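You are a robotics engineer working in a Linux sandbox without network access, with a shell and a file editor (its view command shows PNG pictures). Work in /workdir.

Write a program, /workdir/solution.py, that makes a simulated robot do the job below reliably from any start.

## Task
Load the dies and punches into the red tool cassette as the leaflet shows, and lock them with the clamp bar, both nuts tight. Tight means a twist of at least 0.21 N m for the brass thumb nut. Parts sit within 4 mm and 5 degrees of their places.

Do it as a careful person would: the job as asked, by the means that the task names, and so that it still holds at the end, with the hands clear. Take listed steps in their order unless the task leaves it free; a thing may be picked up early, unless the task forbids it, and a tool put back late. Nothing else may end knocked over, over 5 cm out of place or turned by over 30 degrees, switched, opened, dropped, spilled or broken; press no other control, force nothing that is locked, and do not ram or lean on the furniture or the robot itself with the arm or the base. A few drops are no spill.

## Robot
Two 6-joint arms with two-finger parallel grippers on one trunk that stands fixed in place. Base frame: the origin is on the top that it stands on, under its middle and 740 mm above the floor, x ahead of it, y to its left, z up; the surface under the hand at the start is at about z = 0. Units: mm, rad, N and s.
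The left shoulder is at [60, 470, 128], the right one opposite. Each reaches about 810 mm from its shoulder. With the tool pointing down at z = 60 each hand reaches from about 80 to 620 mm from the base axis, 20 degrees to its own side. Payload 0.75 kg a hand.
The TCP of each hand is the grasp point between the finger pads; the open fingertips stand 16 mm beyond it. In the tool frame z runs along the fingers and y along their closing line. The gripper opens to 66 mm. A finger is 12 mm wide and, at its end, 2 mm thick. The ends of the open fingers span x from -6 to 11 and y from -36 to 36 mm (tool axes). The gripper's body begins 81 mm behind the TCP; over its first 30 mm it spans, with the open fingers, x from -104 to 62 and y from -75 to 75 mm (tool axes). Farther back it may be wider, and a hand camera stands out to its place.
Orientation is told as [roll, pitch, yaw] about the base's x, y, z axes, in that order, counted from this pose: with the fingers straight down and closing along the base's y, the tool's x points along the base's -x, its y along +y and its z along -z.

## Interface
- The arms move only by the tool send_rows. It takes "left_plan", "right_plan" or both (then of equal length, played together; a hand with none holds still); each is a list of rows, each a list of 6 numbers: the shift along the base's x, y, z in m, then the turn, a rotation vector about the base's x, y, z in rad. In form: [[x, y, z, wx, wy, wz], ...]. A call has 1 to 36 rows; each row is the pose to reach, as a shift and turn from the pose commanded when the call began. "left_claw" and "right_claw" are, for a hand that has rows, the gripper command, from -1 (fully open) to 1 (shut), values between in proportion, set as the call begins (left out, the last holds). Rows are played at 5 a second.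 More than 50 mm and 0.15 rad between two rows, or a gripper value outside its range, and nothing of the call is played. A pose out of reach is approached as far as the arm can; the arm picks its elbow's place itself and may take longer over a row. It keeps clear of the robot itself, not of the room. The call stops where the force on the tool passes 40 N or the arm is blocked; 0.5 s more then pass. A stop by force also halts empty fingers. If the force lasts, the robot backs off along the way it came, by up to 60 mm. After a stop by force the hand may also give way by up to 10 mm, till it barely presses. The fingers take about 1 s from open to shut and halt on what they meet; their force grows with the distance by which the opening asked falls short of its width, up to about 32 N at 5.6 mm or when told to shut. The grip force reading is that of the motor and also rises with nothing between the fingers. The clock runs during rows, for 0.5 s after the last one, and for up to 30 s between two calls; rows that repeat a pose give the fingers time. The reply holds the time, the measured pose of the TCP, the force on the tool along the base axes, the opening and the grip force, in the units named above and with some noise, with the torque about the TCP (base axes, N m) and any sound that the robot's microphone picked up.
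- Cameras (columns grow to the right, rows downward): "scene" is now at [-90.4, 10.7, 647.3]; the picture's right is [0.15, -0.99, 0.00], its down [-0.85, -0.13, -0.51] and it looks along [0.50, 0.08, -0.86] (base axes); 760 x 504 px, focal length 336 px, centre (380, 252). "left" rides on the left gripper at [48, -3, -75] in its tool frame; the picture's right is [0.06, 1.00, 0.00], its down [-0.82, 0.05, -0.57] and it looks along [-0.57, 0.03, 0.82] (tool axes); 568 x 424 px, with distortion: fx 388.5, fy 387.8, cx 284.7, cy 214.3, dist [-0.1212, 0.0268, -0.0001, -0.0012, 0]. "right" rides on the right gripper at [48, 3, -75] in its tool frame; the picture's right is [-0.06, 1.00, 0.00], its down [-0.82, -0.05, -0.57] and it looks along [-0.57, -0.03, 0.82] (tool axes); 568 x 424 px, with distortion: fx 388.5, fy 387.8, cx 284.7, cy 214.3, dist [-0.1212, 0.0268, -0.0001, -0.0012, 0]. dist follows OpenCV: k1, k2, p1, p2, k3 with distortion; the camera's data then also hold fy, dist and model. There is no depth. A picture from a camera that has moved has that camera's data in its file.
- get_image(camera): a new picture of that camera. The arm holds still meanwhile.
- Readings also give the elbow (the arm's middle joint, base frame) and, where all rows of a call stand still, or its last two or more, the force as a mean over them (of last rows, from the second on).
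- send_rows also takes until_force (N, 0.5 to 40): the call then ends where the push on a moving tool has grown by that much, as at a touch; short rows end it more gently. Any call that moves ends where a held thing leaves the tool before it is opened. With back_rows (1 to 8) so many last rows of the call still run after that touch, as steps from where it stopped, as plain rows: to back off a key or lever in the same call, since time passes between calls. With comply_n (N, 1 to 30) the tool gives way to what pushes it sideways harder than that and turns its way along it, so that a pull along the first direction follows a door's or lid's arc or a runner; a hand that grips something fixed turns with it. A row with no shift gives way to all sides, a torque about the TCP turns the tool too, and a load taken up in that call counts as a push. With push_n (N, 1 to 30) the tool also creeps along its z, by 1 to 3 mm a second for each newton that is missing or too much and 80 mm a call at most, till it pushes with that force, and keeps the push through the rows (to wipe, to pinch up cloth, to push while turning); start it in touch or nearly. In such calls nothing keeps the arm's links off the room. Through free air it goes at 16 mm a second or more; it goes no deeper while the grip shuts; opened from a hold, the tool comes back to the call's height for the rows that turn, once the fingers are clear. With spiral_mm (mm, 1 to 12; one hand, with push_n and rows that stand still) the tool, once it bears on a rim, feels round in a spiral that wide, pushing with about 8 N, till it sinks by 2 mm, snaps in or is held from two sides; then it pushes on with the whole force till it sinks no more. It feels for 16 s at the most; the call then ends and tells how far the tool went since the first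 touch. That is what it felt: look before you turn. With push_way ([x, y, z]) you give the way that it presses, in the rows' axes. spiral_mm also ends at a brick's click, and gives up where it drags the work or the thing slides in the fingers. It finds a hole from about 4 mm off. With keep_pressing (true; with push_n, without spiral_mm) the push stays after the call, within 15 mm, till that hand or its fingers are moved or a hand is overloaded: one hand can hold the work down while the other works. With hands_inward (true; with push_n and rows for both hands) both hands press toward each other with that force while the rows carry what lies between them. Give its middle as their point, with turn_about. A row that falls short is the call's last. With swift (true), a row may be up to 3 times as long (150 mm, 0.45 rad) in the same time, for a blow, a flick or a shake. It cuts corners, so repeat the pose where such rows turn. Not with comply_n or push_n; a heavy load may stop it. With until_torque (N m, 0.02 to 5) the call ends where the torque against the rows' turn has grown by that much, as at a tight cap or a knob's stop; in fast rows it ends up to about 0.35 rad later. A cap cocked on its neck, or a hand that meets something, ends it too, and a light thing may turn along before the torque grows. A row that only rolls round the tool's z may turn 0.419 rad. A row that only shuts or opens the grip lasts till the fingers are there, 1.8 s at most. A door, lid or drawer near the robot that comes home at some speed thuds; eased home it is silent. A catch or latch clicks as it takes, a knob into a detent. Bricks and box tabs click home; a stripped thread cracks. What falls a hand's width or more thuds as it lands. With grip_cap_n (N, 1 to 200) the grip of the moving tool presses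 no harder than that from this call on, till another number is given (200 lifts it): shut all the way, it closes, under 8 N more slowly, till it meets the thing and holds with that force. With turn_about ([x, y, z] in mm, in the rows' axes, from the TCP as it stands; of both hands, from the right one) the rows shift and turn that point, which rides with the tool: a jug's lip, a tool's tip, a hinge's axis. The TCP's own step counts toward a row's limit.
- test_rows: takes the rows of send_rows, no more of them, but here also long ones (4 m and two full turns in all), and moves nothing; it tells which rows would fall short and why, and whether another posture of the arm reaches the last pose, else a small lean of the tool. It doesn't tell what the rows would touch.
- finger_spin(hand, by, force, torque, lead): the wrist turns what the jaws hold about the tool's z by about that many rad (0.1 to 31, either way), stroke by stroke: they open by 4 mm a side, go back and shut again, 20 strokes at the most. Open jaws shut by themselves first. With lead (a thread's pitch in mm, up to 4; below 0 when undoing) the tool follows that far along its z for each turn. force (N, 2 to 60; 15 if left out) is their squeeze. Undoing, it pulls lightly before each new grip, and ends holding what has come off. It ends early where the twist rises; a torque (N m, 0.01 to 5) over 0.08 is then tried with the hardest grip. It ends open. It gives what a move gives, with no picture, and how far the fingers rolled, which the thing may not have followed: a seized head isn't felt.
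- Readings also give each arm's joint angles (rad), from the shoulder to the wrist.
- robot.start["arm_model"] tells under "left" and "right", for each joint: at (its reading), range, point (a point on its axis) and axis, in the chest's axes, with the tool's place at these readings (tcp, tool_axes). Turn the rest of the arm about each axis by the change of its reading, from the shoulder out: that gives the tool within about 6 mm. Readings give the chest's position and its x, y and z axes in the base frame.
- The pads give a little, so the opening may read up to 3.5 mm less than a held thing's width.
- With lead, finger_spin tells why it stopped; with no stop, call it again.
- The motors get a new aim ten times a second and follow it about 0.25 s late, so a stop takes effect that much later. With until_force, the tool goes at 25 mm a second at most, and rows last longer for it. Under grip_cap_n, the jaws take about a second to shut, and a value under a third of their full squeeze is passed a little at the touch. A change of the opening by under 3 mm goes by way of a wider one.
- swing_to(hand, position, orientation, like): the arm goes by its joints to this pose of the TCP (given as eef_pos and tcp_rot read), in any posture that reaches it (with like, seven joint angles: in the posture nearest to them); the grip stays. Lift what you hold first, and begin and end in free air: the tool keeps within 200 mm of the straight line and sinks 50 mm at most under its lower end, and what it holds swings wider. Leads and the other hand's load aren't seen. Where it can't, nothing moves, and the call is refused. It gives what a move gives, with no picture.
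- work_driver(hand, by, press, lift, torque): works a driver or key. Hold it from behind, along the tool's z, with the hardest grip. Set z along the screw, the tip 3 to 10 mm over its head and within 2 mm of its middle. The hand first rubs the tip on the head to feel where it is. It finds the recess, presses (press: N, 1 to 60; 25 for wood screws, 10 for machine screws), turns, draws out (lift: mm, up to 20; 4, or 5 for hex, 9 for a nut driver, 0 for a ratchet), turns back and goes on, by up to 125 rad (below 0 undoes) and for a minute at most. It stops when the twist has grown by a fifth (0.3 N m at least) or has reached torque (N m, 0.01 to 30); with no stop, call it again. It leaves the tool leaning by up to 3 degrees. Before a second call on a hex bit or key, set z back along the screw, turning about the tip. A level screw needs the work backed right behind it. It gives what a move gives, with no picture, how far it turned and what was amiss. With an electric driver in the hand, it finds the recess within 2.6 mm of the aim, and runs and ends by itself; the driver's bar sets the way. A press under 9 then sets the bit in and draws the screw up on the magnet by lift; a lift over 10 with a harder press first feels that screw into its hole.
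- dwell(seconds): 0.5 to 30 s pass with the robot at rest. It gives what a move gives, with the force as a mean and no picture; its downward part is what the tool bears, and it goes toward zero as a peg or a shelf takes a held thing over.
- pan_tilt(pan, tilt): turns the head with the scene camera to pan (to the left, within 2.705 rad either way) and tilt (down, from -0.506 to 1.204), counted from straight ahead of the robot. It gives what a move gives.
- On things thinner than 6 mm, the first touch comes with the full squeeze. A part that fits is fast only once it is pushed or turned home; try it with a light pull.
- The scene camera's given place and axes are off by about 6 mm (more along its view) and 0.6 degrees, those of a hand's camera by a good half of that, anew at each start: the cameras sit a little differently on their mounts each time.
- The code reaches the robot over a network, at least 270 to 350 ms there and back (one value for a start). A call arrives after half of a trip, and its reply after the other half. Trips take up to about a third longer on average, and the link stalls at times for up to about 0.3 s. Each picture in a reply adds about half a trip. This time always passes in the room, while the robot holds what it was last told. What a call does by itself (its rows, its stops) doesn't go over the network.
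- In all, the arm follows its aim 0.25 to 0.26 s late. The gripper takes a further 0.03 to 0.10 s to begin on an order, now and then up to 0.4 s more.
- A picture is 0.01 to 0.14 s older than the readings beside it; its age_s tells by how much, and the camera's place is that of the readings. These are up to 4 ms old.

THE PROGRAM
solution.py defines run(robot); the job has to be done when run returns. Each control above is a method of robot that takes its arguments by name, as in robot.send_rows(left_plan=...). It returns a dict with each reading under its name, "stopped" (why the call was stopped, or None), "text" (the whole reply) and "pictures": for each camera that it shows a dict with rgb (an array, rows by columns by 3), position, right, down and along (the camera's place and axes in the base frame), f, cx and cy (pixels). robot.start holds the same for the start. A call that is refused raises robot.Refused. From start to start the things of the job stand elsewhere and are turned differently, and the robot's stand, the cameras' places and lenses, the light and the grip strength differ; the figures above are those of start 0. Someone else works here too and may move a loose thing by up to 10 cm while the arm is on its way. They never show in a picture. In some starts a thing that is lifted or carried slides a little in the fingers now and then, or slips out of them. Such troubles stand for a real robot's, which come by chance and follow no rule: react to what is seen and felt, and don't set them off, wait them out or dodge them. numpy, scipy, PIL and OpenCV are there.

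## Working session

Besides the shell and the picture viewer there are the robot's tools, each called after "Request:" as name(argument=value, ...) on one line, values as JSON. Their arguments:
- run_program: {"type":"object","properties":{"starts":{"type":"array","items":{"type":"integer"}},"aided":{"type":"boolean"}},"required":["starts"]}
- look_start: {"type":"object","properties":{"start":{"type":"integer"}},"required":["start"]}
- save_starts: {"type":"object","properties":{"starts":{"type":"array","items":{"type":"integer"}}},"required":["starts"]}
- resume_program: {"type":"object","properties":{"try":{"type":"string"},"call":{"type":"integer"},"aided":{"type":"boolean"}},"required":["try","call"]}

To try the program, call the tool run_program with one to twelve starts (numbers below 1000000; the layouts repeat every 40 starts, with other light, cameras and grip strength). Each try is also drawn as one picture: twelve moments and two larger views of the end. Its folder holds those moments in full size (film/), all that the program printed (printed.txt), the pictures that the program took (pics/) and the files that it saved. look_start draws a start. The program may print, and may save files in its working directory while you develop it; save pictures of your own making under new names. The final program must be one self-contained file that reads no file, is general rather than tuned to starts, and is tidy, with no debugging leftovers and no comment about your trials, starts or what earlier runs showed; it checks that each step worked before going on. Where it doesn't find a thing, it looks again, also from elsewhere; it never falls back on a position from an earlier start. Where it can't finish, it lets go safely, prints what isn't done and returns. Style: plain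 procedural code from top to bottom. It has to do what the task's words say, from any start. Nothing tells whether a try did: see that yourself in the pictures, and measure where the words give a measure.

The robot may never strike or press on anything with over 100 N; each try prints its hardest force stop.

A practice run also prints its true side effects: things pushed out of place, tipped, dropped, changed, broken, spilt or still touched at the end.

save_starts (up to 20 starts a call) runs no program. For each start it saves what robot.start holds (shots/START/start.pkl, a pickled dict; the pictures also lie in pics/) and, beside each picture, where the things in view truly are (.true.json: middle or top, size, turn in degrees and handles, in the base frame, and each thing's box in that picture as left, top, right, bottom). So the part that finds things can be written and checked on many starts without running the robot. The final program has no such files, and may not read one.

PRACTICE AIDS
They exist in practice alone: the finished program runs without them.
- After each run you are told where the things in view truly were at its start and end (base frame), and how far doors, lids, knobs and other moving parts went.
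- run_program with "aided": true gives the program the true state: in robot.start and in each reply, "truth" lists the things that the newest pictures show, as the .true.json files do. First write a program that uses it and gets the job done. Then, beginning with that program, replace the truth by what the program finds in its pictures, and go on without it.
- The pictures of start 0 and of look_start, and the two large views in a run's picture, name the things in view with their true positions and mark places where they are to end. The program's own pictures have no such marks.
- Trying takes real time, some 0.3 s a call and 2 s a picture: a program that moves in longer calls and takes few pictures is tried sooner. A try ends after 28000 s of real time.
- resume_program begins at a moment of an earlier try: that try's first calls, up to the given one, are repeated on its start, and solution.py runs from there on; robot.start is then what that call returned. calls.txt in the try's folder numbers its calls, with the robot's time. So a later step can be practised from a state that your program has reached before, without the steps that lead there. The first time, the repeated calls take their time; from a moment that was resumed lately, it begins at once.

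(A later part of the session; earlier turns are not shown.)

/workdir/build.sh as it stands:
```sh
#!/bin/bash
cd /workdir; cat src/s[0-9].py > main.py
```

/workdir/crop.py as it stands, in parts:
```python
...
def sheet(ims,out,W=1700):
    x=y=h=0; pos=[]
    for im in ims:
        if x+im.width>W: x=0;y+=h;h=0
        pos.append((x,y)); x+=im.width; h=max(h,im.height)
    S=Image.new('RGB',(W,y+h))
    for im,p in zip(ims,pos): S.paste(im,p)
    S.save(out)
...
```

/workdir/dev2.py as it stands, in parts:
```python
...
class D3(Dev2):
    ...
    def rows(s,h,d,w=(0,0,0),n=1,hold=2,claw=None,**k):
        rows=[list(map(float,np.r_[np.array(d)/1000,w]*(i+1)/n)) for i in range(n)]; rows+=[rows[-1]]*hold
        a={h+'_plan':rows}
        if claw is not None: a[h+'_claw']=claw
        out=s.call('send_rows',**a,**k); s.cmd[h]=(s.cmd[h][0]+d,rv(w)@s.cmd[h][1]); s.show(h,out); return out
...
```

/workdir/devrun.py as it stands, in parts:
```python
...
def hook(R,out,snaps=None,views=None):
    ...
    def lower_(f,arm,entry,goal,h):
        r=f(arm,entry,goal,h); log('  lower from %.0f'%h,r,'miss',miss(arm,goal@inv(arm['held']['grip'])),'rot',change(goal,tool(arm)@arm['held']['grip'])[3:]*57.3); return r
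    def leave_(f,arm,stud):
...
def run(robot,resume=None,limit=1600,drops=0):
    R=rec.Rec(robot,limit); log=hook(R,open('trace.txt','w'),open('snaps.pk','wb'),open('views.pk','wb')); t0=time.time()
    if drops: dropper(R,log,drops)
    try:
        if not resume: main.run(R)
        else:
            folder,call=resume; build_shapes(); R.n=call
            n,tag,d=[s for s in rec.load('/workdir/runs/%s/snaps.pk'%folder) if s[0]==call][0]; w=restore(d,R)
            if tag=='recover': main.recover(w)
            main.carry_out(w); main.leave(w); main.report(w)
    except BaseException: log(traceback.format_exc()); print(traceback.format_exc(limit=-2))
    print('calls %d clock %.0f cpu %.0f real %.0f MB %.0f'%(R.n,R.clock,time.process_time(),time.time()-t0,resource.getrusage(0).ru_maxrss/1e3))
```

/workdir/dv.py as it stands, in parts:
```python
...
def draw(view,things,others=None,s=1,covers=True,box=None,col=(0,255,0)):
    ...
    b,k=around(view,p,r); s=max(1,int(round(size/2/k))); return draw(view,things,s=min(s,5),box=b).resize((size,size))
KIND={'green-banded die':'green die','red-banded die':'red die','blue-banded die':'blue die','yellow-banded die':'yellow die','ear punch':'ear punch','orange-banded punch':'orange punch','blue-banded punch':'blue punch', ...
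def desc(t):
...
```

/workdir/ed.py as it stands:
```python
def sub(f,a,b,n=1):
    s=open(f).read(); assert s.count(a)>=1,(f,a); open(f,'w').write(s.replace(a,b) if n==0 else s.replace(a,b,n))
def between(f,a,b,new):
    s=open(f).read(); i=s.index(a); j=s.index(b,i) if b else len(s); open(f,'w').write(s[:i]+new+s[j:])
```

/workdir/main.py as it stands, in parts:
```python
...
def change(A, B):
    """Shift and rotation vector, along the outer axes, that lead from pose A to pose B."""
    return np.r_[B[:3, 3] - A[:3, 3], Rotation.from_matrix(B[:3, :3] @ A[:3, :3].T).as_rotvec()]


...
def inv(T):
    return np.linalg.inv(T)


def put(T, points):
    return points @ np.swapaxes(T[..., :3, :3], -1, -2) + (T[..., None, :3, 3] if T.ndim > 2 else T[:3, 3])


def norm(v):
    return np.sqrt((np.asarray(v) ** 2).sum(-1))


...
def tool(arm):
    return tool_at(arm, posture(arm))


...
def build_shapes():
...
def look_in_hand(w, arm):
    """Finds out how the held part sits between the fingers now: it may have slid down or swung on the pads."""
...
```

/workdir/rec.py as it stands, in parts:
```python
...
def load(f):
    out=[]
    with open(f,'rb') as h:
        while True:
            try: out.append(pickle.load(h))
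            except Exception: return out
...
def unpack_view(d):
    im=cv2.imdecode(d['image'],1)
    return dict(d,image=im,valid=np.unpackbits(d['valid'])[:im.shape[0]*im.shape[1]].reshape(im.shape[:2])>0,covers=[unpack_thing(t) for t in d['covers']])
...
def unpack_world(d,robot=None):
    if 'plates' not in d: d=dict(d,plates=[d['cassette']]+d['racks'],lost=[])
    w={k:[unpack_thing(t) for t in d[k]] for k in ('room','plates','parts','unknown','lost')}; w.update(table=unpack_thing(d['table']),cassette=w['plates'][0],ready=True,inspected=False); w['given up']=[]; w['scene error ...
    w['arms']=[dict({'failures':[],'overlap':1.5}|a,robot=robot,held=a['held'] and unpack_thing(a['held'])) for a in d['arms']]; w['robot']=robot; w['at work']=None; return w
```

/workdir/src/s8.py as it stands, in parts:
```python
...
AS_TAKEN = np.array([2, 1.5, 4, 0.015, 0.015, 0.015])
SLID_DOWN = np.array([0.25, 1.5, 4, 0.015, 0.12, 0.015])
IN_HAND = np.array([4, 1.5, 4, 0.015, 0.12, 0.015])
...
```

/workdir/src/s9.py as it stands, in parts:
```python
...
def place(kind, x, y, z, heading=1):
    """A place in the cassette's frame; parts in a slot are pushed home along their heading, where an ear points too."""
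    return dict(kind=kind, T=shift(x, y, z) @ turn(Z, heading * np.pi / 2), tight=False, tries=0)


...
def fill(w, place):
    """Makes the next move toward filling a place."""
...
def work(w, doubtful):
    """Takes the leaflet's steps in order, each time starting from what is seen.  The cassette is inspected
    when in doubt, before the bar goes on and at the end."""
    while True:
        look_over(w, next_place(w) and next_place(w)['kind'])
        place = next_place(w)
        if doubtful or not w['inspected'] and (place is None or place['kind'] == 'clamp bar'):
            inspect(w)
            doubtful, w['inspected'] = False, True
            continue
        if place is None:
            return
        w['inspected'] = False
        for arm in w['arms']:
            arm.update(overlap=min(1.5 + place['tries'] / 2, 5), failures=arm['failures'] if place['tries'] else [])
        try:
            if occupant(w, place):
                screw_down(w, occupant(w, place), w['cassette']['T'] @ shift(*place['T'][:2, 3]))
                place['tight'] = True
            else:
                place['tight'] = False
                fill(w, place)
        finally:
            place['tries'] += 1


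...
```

View /tmp/o.png

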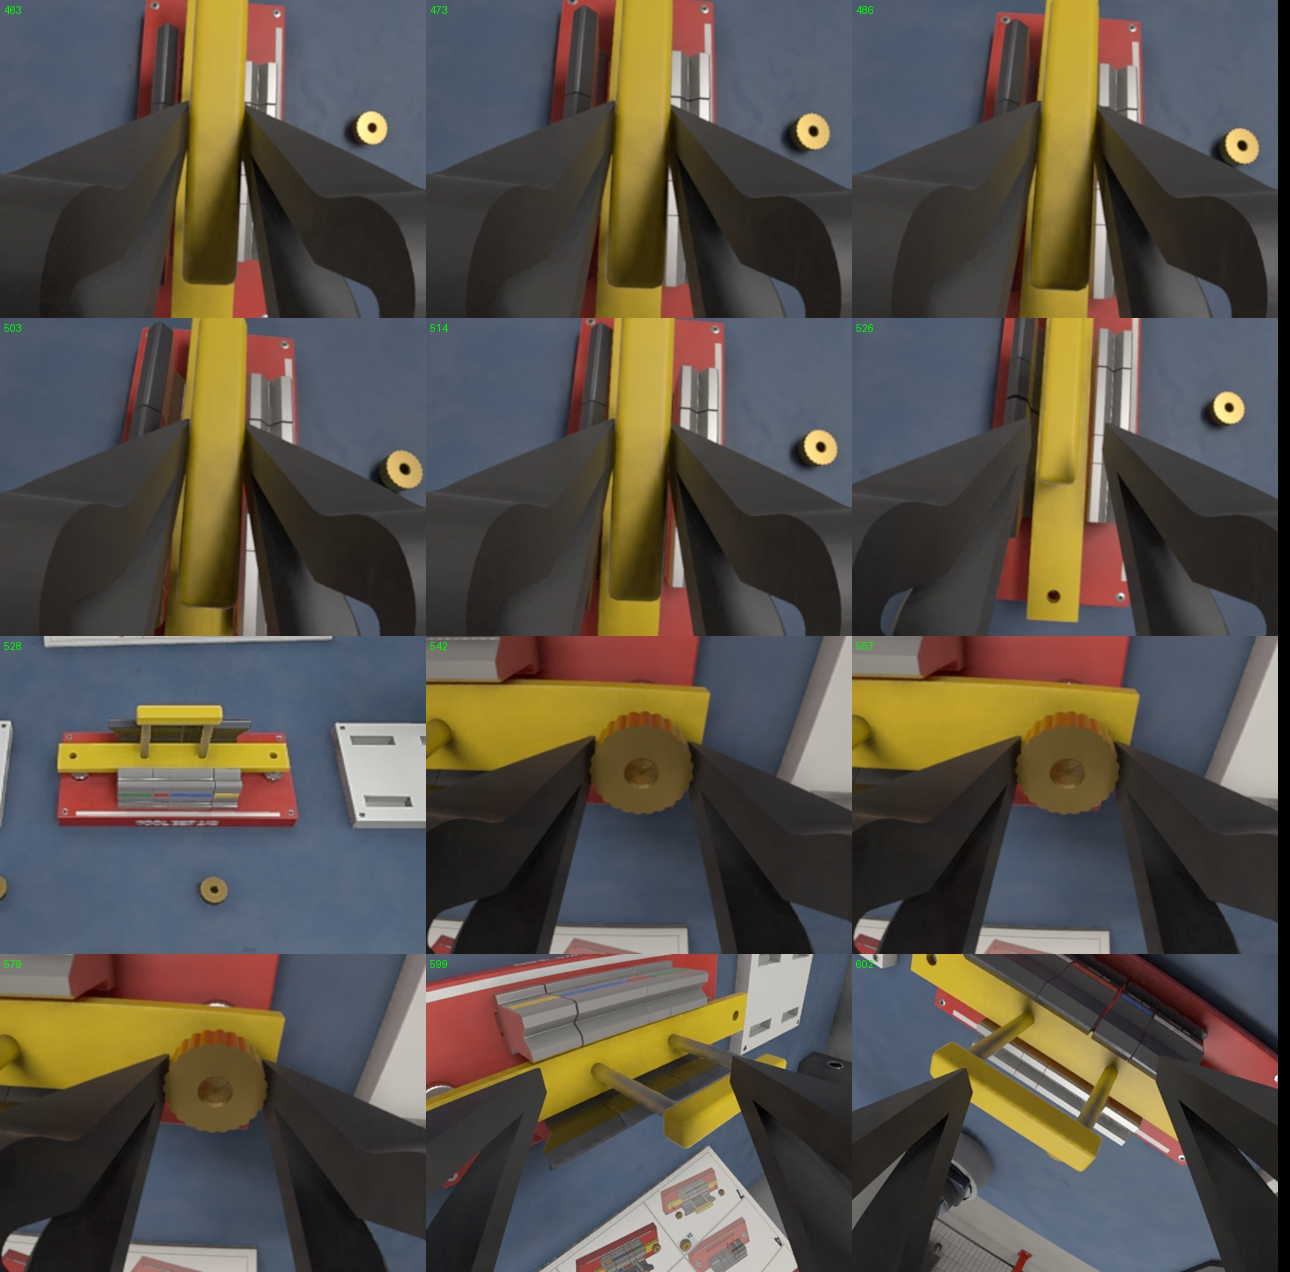

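```bash
cd /workdir; cat > /tmp/tbar.py <<'E'
import sys; sys.path.insert(0,'/workdir')
from dv import *
import rec,re
build_shapes(); H=pickle.load(open('hand.pk','rb')); rows=[]
for run,n,d,vs,a,c,cas in H:
    w=rec.unpack_world(d); arm=[x for x in w['arms'] if x['name']==a][0]; held=arm['held']
    if held['kind']!='clamp bar' or not c: continue
    v=rec.unpack_view(vs[0]); main.hand_view=lambda *a:v; T=tool(arm); g=held['grip'].copy()
    try: r=main.look_in_hand(w,arm)
    except Setback: continue
    P0,P=T@g,T@held['grip']; eye=put(inv(P0),v['T'][:3,3])-held['shape']['centre']; tilt=lambda P:np.degrees(np.arccos(P[2,2]))
    if tilt(P0)>20: continue
    nxt=[l for l in open('runs/%s/trace.txt'%run) if 'lower from' in l and int(l.split()[0])>n][:1]
    rows.append((np.degrees(np.arccos(eye[2]/norm(eye))),run,n,held['width'],np.degrees(np.arccos(-inv(g)[2,2])),tilt(P0),tilt(P),c[0].get('tilt'),r,'True' in nxt[0] if nxt else None,change(P0,P)[:3]))
for r in sorted(rows,key=lambda r:r[0]): print('view %3.0f %s %d w%.0f theta %2.0f t0 %.1f t1 %.1f true %s ok %s in %s'%r[:-1],r[-1].round(1))
E
python /tmp/tbar.py
```

```text
view   1 031_start84 416 w15 theta 30 t0 0.1 t1 0.3 true 0 ok True in True [ 0.2 -0.5  0.1]
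view   1 033_start148 574 w15 theta 30 t0 0.1 t1 1.1 true 0 ok True in False [ 0.  -1.7  1.2]
view   1 033_start148 585 w15 theta 29 t0 0.3 t1 1.3 true 1 ok True in True [-0.6 -1.4 -1.2]
view   2 032_start135 326 w15 theta 30 t0 0.5 t1 0.4 true 0 ok True in True [-0.8  0.2 -1.2]
view   2 031_start114 374 w15 theta 30 t0 0.1 t1 0.3 true 0 ok True in True [-0.2  0.1  0.4]
view   3 033_start151 552 w15 theta 23 t0 0.3 t1 0.6 true 1 ok True in True [ 0.4 -0.4  0.2]
view   4 032_start122 356 w15 theta 22 t0 0.2 t1 0.3 true 0 ok True in True [ 0.2 -0.3 -0.1]
view   5 033_start147 574 w15 theta 23 t0 0.6 t1 0.8 true 1 ok True in True [-0.5 -0.1  1.3]
view   6 033_start149 691 w15 theta 37 t0 0.3 t1 0.6 true 0 ok True in True [ 0.3  0.7 -1.3]
view   6 033_start149 679 w15 theta 38 t0 0.2 t1 0.2 true 0 ok True in False [-0.3 -0.3  1.2]
view   7 031_start106 371 w15 theta 37 t0 0.1 t1 0.6 true 0 ok True in True [ 0.6 -0.8  0.1]
view   8 032_start138 386 w15 theta 15 t0 0.2 t1 0.4 true 0 ok True in True [ 0.5 -0.1  0. ]
view   9 031_start120 465 w15 theta 15 t0 0.2 t1 0.4 true 0 ok True in True [ 0.3 -0.1 -0.5]
view   9 035_start166 360 w15 theta 15 t0 0.3 t1 0.5 true 0 ok True in True [ 0.1  0.2 -0.4]
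view   9 035_start174 503 w15 theta 15 t0 0.1 t1 0.1 true 0 ok True in True [-0.2  0.1 -0.8]
view  10 031_start90 378 w15 theta 15 t0 0.2 t1 0.7 true 0 ok True in True [ 0.8 -0.1 -0.4]
view  10 031_start110 406 w15 theta 15 t0 0.2 t1 0.7 true 1 ok True in True [ 1.1  0.3 -0.3]
view  10 032_start129 349 w15 theta 15 t0 0.2 t1 0.2 true 0 ok True in True [ 0.1  0.3 -0.3]
view  11 031_start116 388 w15 theta 15 t0 0.1 t1 0.3 true 0 ok True in True [-0.  -0.1 -0.3]
view  14 031_start93 378 w15 theta  8 t0 0.2 t1 0.2 true 0 ok True in True [ 0.3 -0.3 -0.8]
view  15 032_start137 397 w15 theta  8 t0 0.1 t1 0.2 true 0 ok True in True [-0.4 -0.3 -0.1]
view  15 032_start128 394 w15 theta  7 t0 0.4 t1 0.8 true 0 ok True in True [-0.1 -0.5  0. ]
view  16 032_start131 329 w15 theta  8 t0 0.3 t1 0.4 true 0 ok True in True [-0.6 -0.2 -0.1]
view  16 035_start164 601 w15 theta  7 t0 0.2 t1 0.6 true 1 ok True in True [0.4 0.3 0.2]
view  20 033_start155 622 w15 theta  0 t0 0.1 t1 1.6 true 0 ok True in True [ 0.1 -2.7 -1. ]
view  21 032_start144 414 w15 theta  0 t0 0.2 t1 0.4 true 0 ok True in True [-0.2 -0.2 -0.5]
view  21 032_start121 345 w15 theta  0 t0 0.3 t1 0.2 true 0 ok True in True [ 0.1 -0.6  0.3]
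view  22 033_start157 908 w15 theta  0 t0 0.2 t1 0.3 true 0 ok True in True [-0.   0.1 -0.1]
view  26 035_start168 456 w15 theta  7 t0 0.4 t1 2.1 true 1 ok True in False [0.8 3.1 1.2]
view  26 033_start145 589 w15 theta  8 t0 0.2 t1 0.4 true 0 ok True in True [ 0.3 -0.5  0.3]
view  28 035_start168 468 w15 theta  9 t0 0.6 t1 0.6 true 0 ok True in True [-0.7 -0.  -1.8]
view  30 035_start164 566 w10 theta 45 t0 0.0 t1 0.0 true 1 ok False in True [0. 0. 0.]
view  30 035_start171 506 w15 theta 15 t0 0.1 t1 0.6 true 0 ok True in True [0.7 0.9 0.2]
view  31 035_start173 629 w15 theta 15 t0 0.3 t1 0.9 true 0 ok True in True [-0.1 -1.2 -0.9]
view  31 035_start169 381 w15 theta 15 t0 0.3 t1 0.6 true 1 ok True in True [0.5 0.2 0.4]
view  32 035_start175 446 w15 theta 15 t0 0.0 t1 1.9 true 0 ok True in True [ 1.5 -0.7 -0. ]
view  32 035_start170 528 w15 theta 15 t0 0.2 t1 0.4 true 0 ok True in True [0.3 0.4 0.6]
view  33 035_start173 595 w10 theta 45 t0 0.5 t1 0.5 true 3 ok False in True [0. 0. 0.]
view  33 033_start152 256 w15 theta 15 t0 0.3 t1 4.0 true 6 ok True in True [5.5 1.7 1.2]
view  33 033_start143 508 w10 theta 45 t0 0.2 t1 0.2 true 0 ok False in True [0. 0. 0.]
view  37 033_start142 740 w15 theta 22 t0 0.1 t1 2.2 true 0 ok True in True [ 0.6 -3.3 -0.9]
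view  37 032_start134 387 w15 theta 23 t0 0.5 t1 0.4 true 1 ok True in True [ 0.  -0.1  0.1]
view  40 032_start136 335 w15 theta 30 t0 0.1 t1 0.1 true 0 ok True in True [0.1 0.3 0.5]
view  42 031_start100 381 w15 theta 29 t0 0.2 t1 1.1 true 1 ok True in True [0.8 1.2 0.2]
view  42 031_start100 372 w15 theta 30 t0 0.3 t1 0.8 true 1 ok True in False [-0.1  0.9  0.7]
view  43 035_start165 626 w15 theta 30 t0 0.0 t1 0.3 true 1 ok True in True [-0.6 -0.1  0.5]
view  43 035_start167 486 w15 theta 30 t0 0.1 t1 1.5 true 0 ok True in True [ 0.  -2.5 -0.6]
view  49 031_start113 513 w15 theta 38 t0 0.4 t1 0.7 true 0 ok True in True [-0.1  0.8  0.2]
view 102 033_start157 875 w10 theta 60 t0 0.2 t1 0.2 true 0 ok False in True [0. 0. 0.]
```

```bash
cd /workdir; cat > /tmp/tbar2.py <<'E'
import sys; sys.path.insert(0,'/workdir')
from dv import *
import rec
build_shapes(); H=pickle.load(open('hand.pk','rb')); ims=[]
want=[('033_start148',574),('031_start120',465),('033_start155',622),('032_start144',414),('035_start168',456),('035_start175',446),('033_start142',740),('035_start167',486),('031_start113',513)]
for key in want:
  for run,n,d,vs,a,c,cas in H:
    if (run,n)!=key: continue
    w=rec.unpack_world(d); arm=[x for x in w['arms'] if x['name']==a][0]; held=arm['held']
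    v=rec.unpack_view(vs[0]); main.hand_view=lambda *a:v; T=tool(arm); main.look_in_hand(w,arm)
    ims.append(draw(v,[dict(held,T=T@held['grip'])],covers=False).resize((426,316)))
sheet(ims,'/tmp/o.png',1290)
E
python /tmp/tbar2.py
```

```text
(no output)
```

View /tmp/o.png

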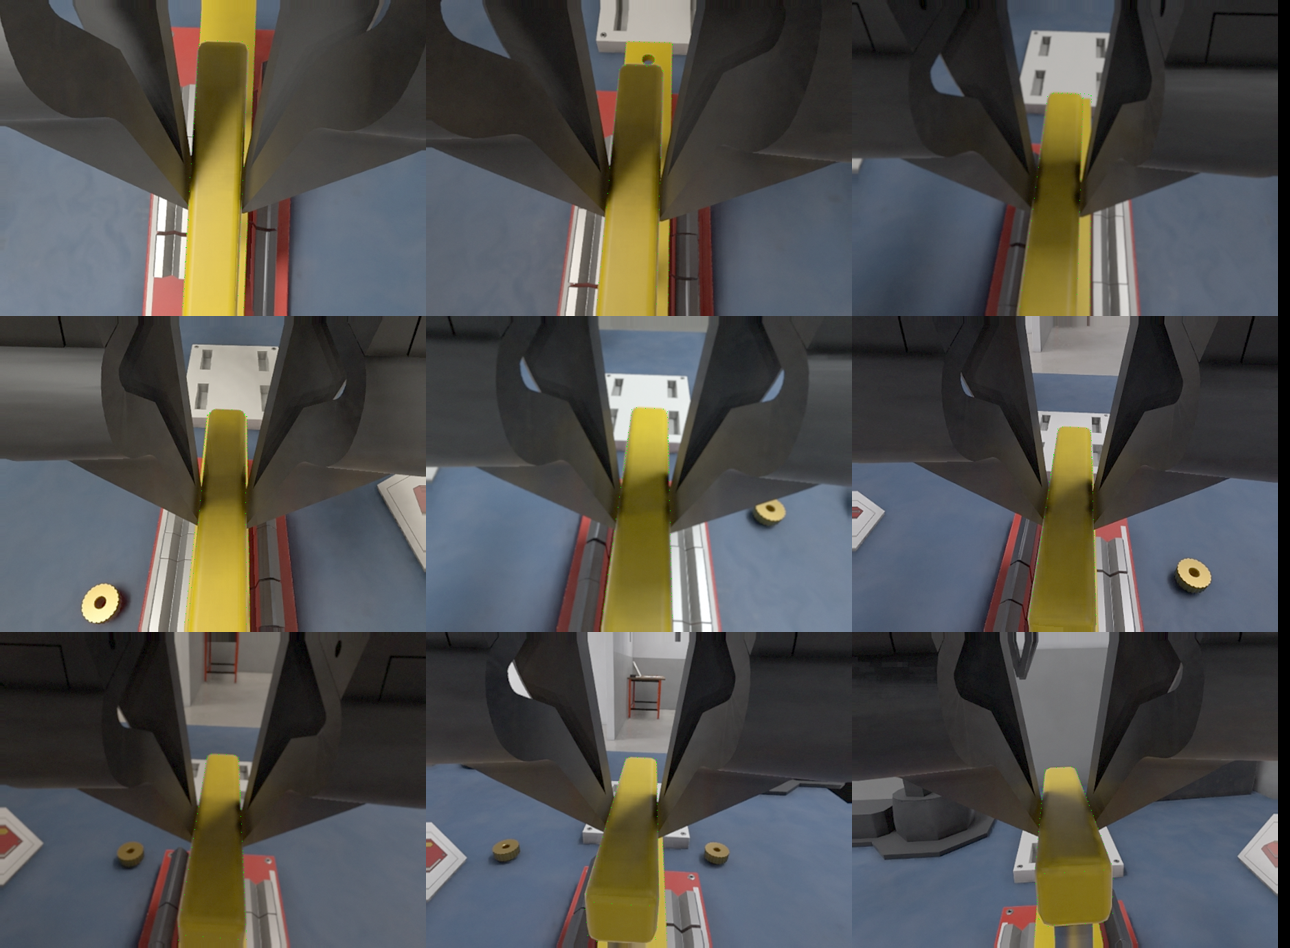

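```bash
cd /workdir; python - <<'E'
from PIL import Image,ImageDraw
from crop import sheet
import glob,numpy as np
ims=[]
for n in (416,419,430,437,439,444):
    f=glob.glob('runs/037_start195/pics/%03d_*.png'%n)[0]; im=Image.open(f).convert('RGB')
    im=Image.fromarray((255*(np.array(im.resize((426,300)))/255)**.7).astype('uint8')); ImageDraw.Draw(im).text((4,4),str(n),fill=(0,255,0)); ims.append(im)
sheet(ims,'/tmp/o.png',1290)
from ed import *
sub('src/s8.py',"SLID_DOWN = np.array([0.25, 1.5, 4, 0.015, 0.12, 0.015])","SLID_DOWN = np.array([0.25, 1.5, 4, 0.015, 0.02, 0.015])")
sub('src/s9.py',"when in doubt, before the bar goes on and at the end.","when in doubt, before and after the bar goes on, and at the end.")
sub('src/s9.py',"""                place['tight'] = False
                fill(w, place)
""","""                place['tight'], doubtful = False, place['kind'] == 'clamp bar'
                fill(w, place)
""")
E
./build.sh; sed -n 372,384p runs/037_start195/calls.txt | tr '\n' ';'; echo; python /tmp/tbar.py | awk '{d=$10-$12; if (d<0) d=-d; if (d>0.9) print}'
```

```text
372 959.5 s get_image;373 963.1 s send_rows;374 967.6 s send_rows;375 968.0 s get_image;376 970.2 s send_rows;377 971.9 s send_rows;378 973.6 s send_rows;379 975.6 s send_rows;380 977.1 s send_rows;381 978.3 s swing_to;382 979.4 s send_rows;383 981.0 s send_rows;384 983.5 s send_rows;
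```

View /tmp/o.png

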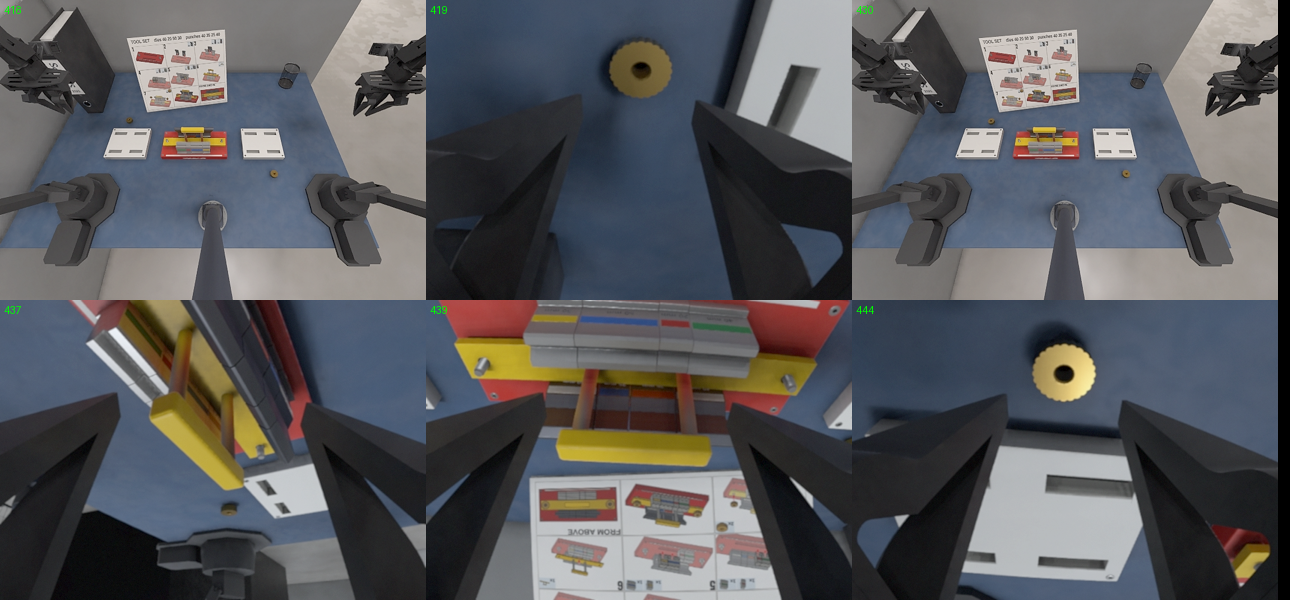

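```bash
cd /workdir; python /tmp/tbar.py | awk '{d=$11-$13; if (d<0) d=-d; if (d>0.9) print}'; sed -n '/^def work/,/^def get_ready/p' main.py
```

```text
view  30 035_start164 566 w10 theta 45 t0 0.0 t1 0.0 true 1 ok False in True [0. 0. 0.]
view  32 035_start175 446 w15 theta 15 t0 0.0 t1 1.9 true 0 ok True in True [ 1.5 -0.7 -0. ]
view  33 035_start173 595 w10 theta 45 t0 0.5 t1 5.3 true 3 ok True in True [ 1.1  1.8 -3.6]
view  33 033_start152 256 w15 theta 15 t0 0.3 t1 6.9 true 6 ok True in True [7.9 3.  0.5]
view  37 033_start142 740 w15 theta 22 t0 0.1 t1 1.4 true 0 ok True in True [ 0.6 -2.1 -0.5]
view  43 035_start167 486 w15 theta 30 t0 0.1 t1 1.3 true 0 ok True in True [ 0.  -2.2 -0.5]
def work(w, doubtful):
    """Takes the leaflet's steps in order, each time starting from what is seen.  The cassette is inspected
    when in doubt, before and after the bar goes on, and at the end."""
    while True:
        look_over(w, next_place(w) and next_place(w)['kind'])
        place = next_place(w)
        if doubtful or not w['inspected'] and (place is None or place['kind'] == 'clamp bar'):
            inspect(w)
            doubtful, w['inspected'] = False, True
            continue
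        if place is None:
            return
        w['inspected'] = False
        for arm in w['arms']:
            arm.update(overlap=min(1.5 + place['tries'] / 2, 5), failures=arm['failures'] if place['tries'] else [])
        try:
            if occupant(w, place):
                screw_down(w, occupant(w, place), w['cassette']['T'] @ shift(*place['T'][:2, 3]))
                place['tight'] = True
            else:
                place['tight'], doubtful = False, place['kind'] == 'clamp bar'
                fill(w, place)
        finally:
            place['tries'] += 1


def get_ready(w):
```

```bash
cd /workdir; cp main.py solution.py; python -c "import ast;ast.parse(open('solution.py').read())"; awk 'length>120' solution.py | wc -l
```

```text
0
```

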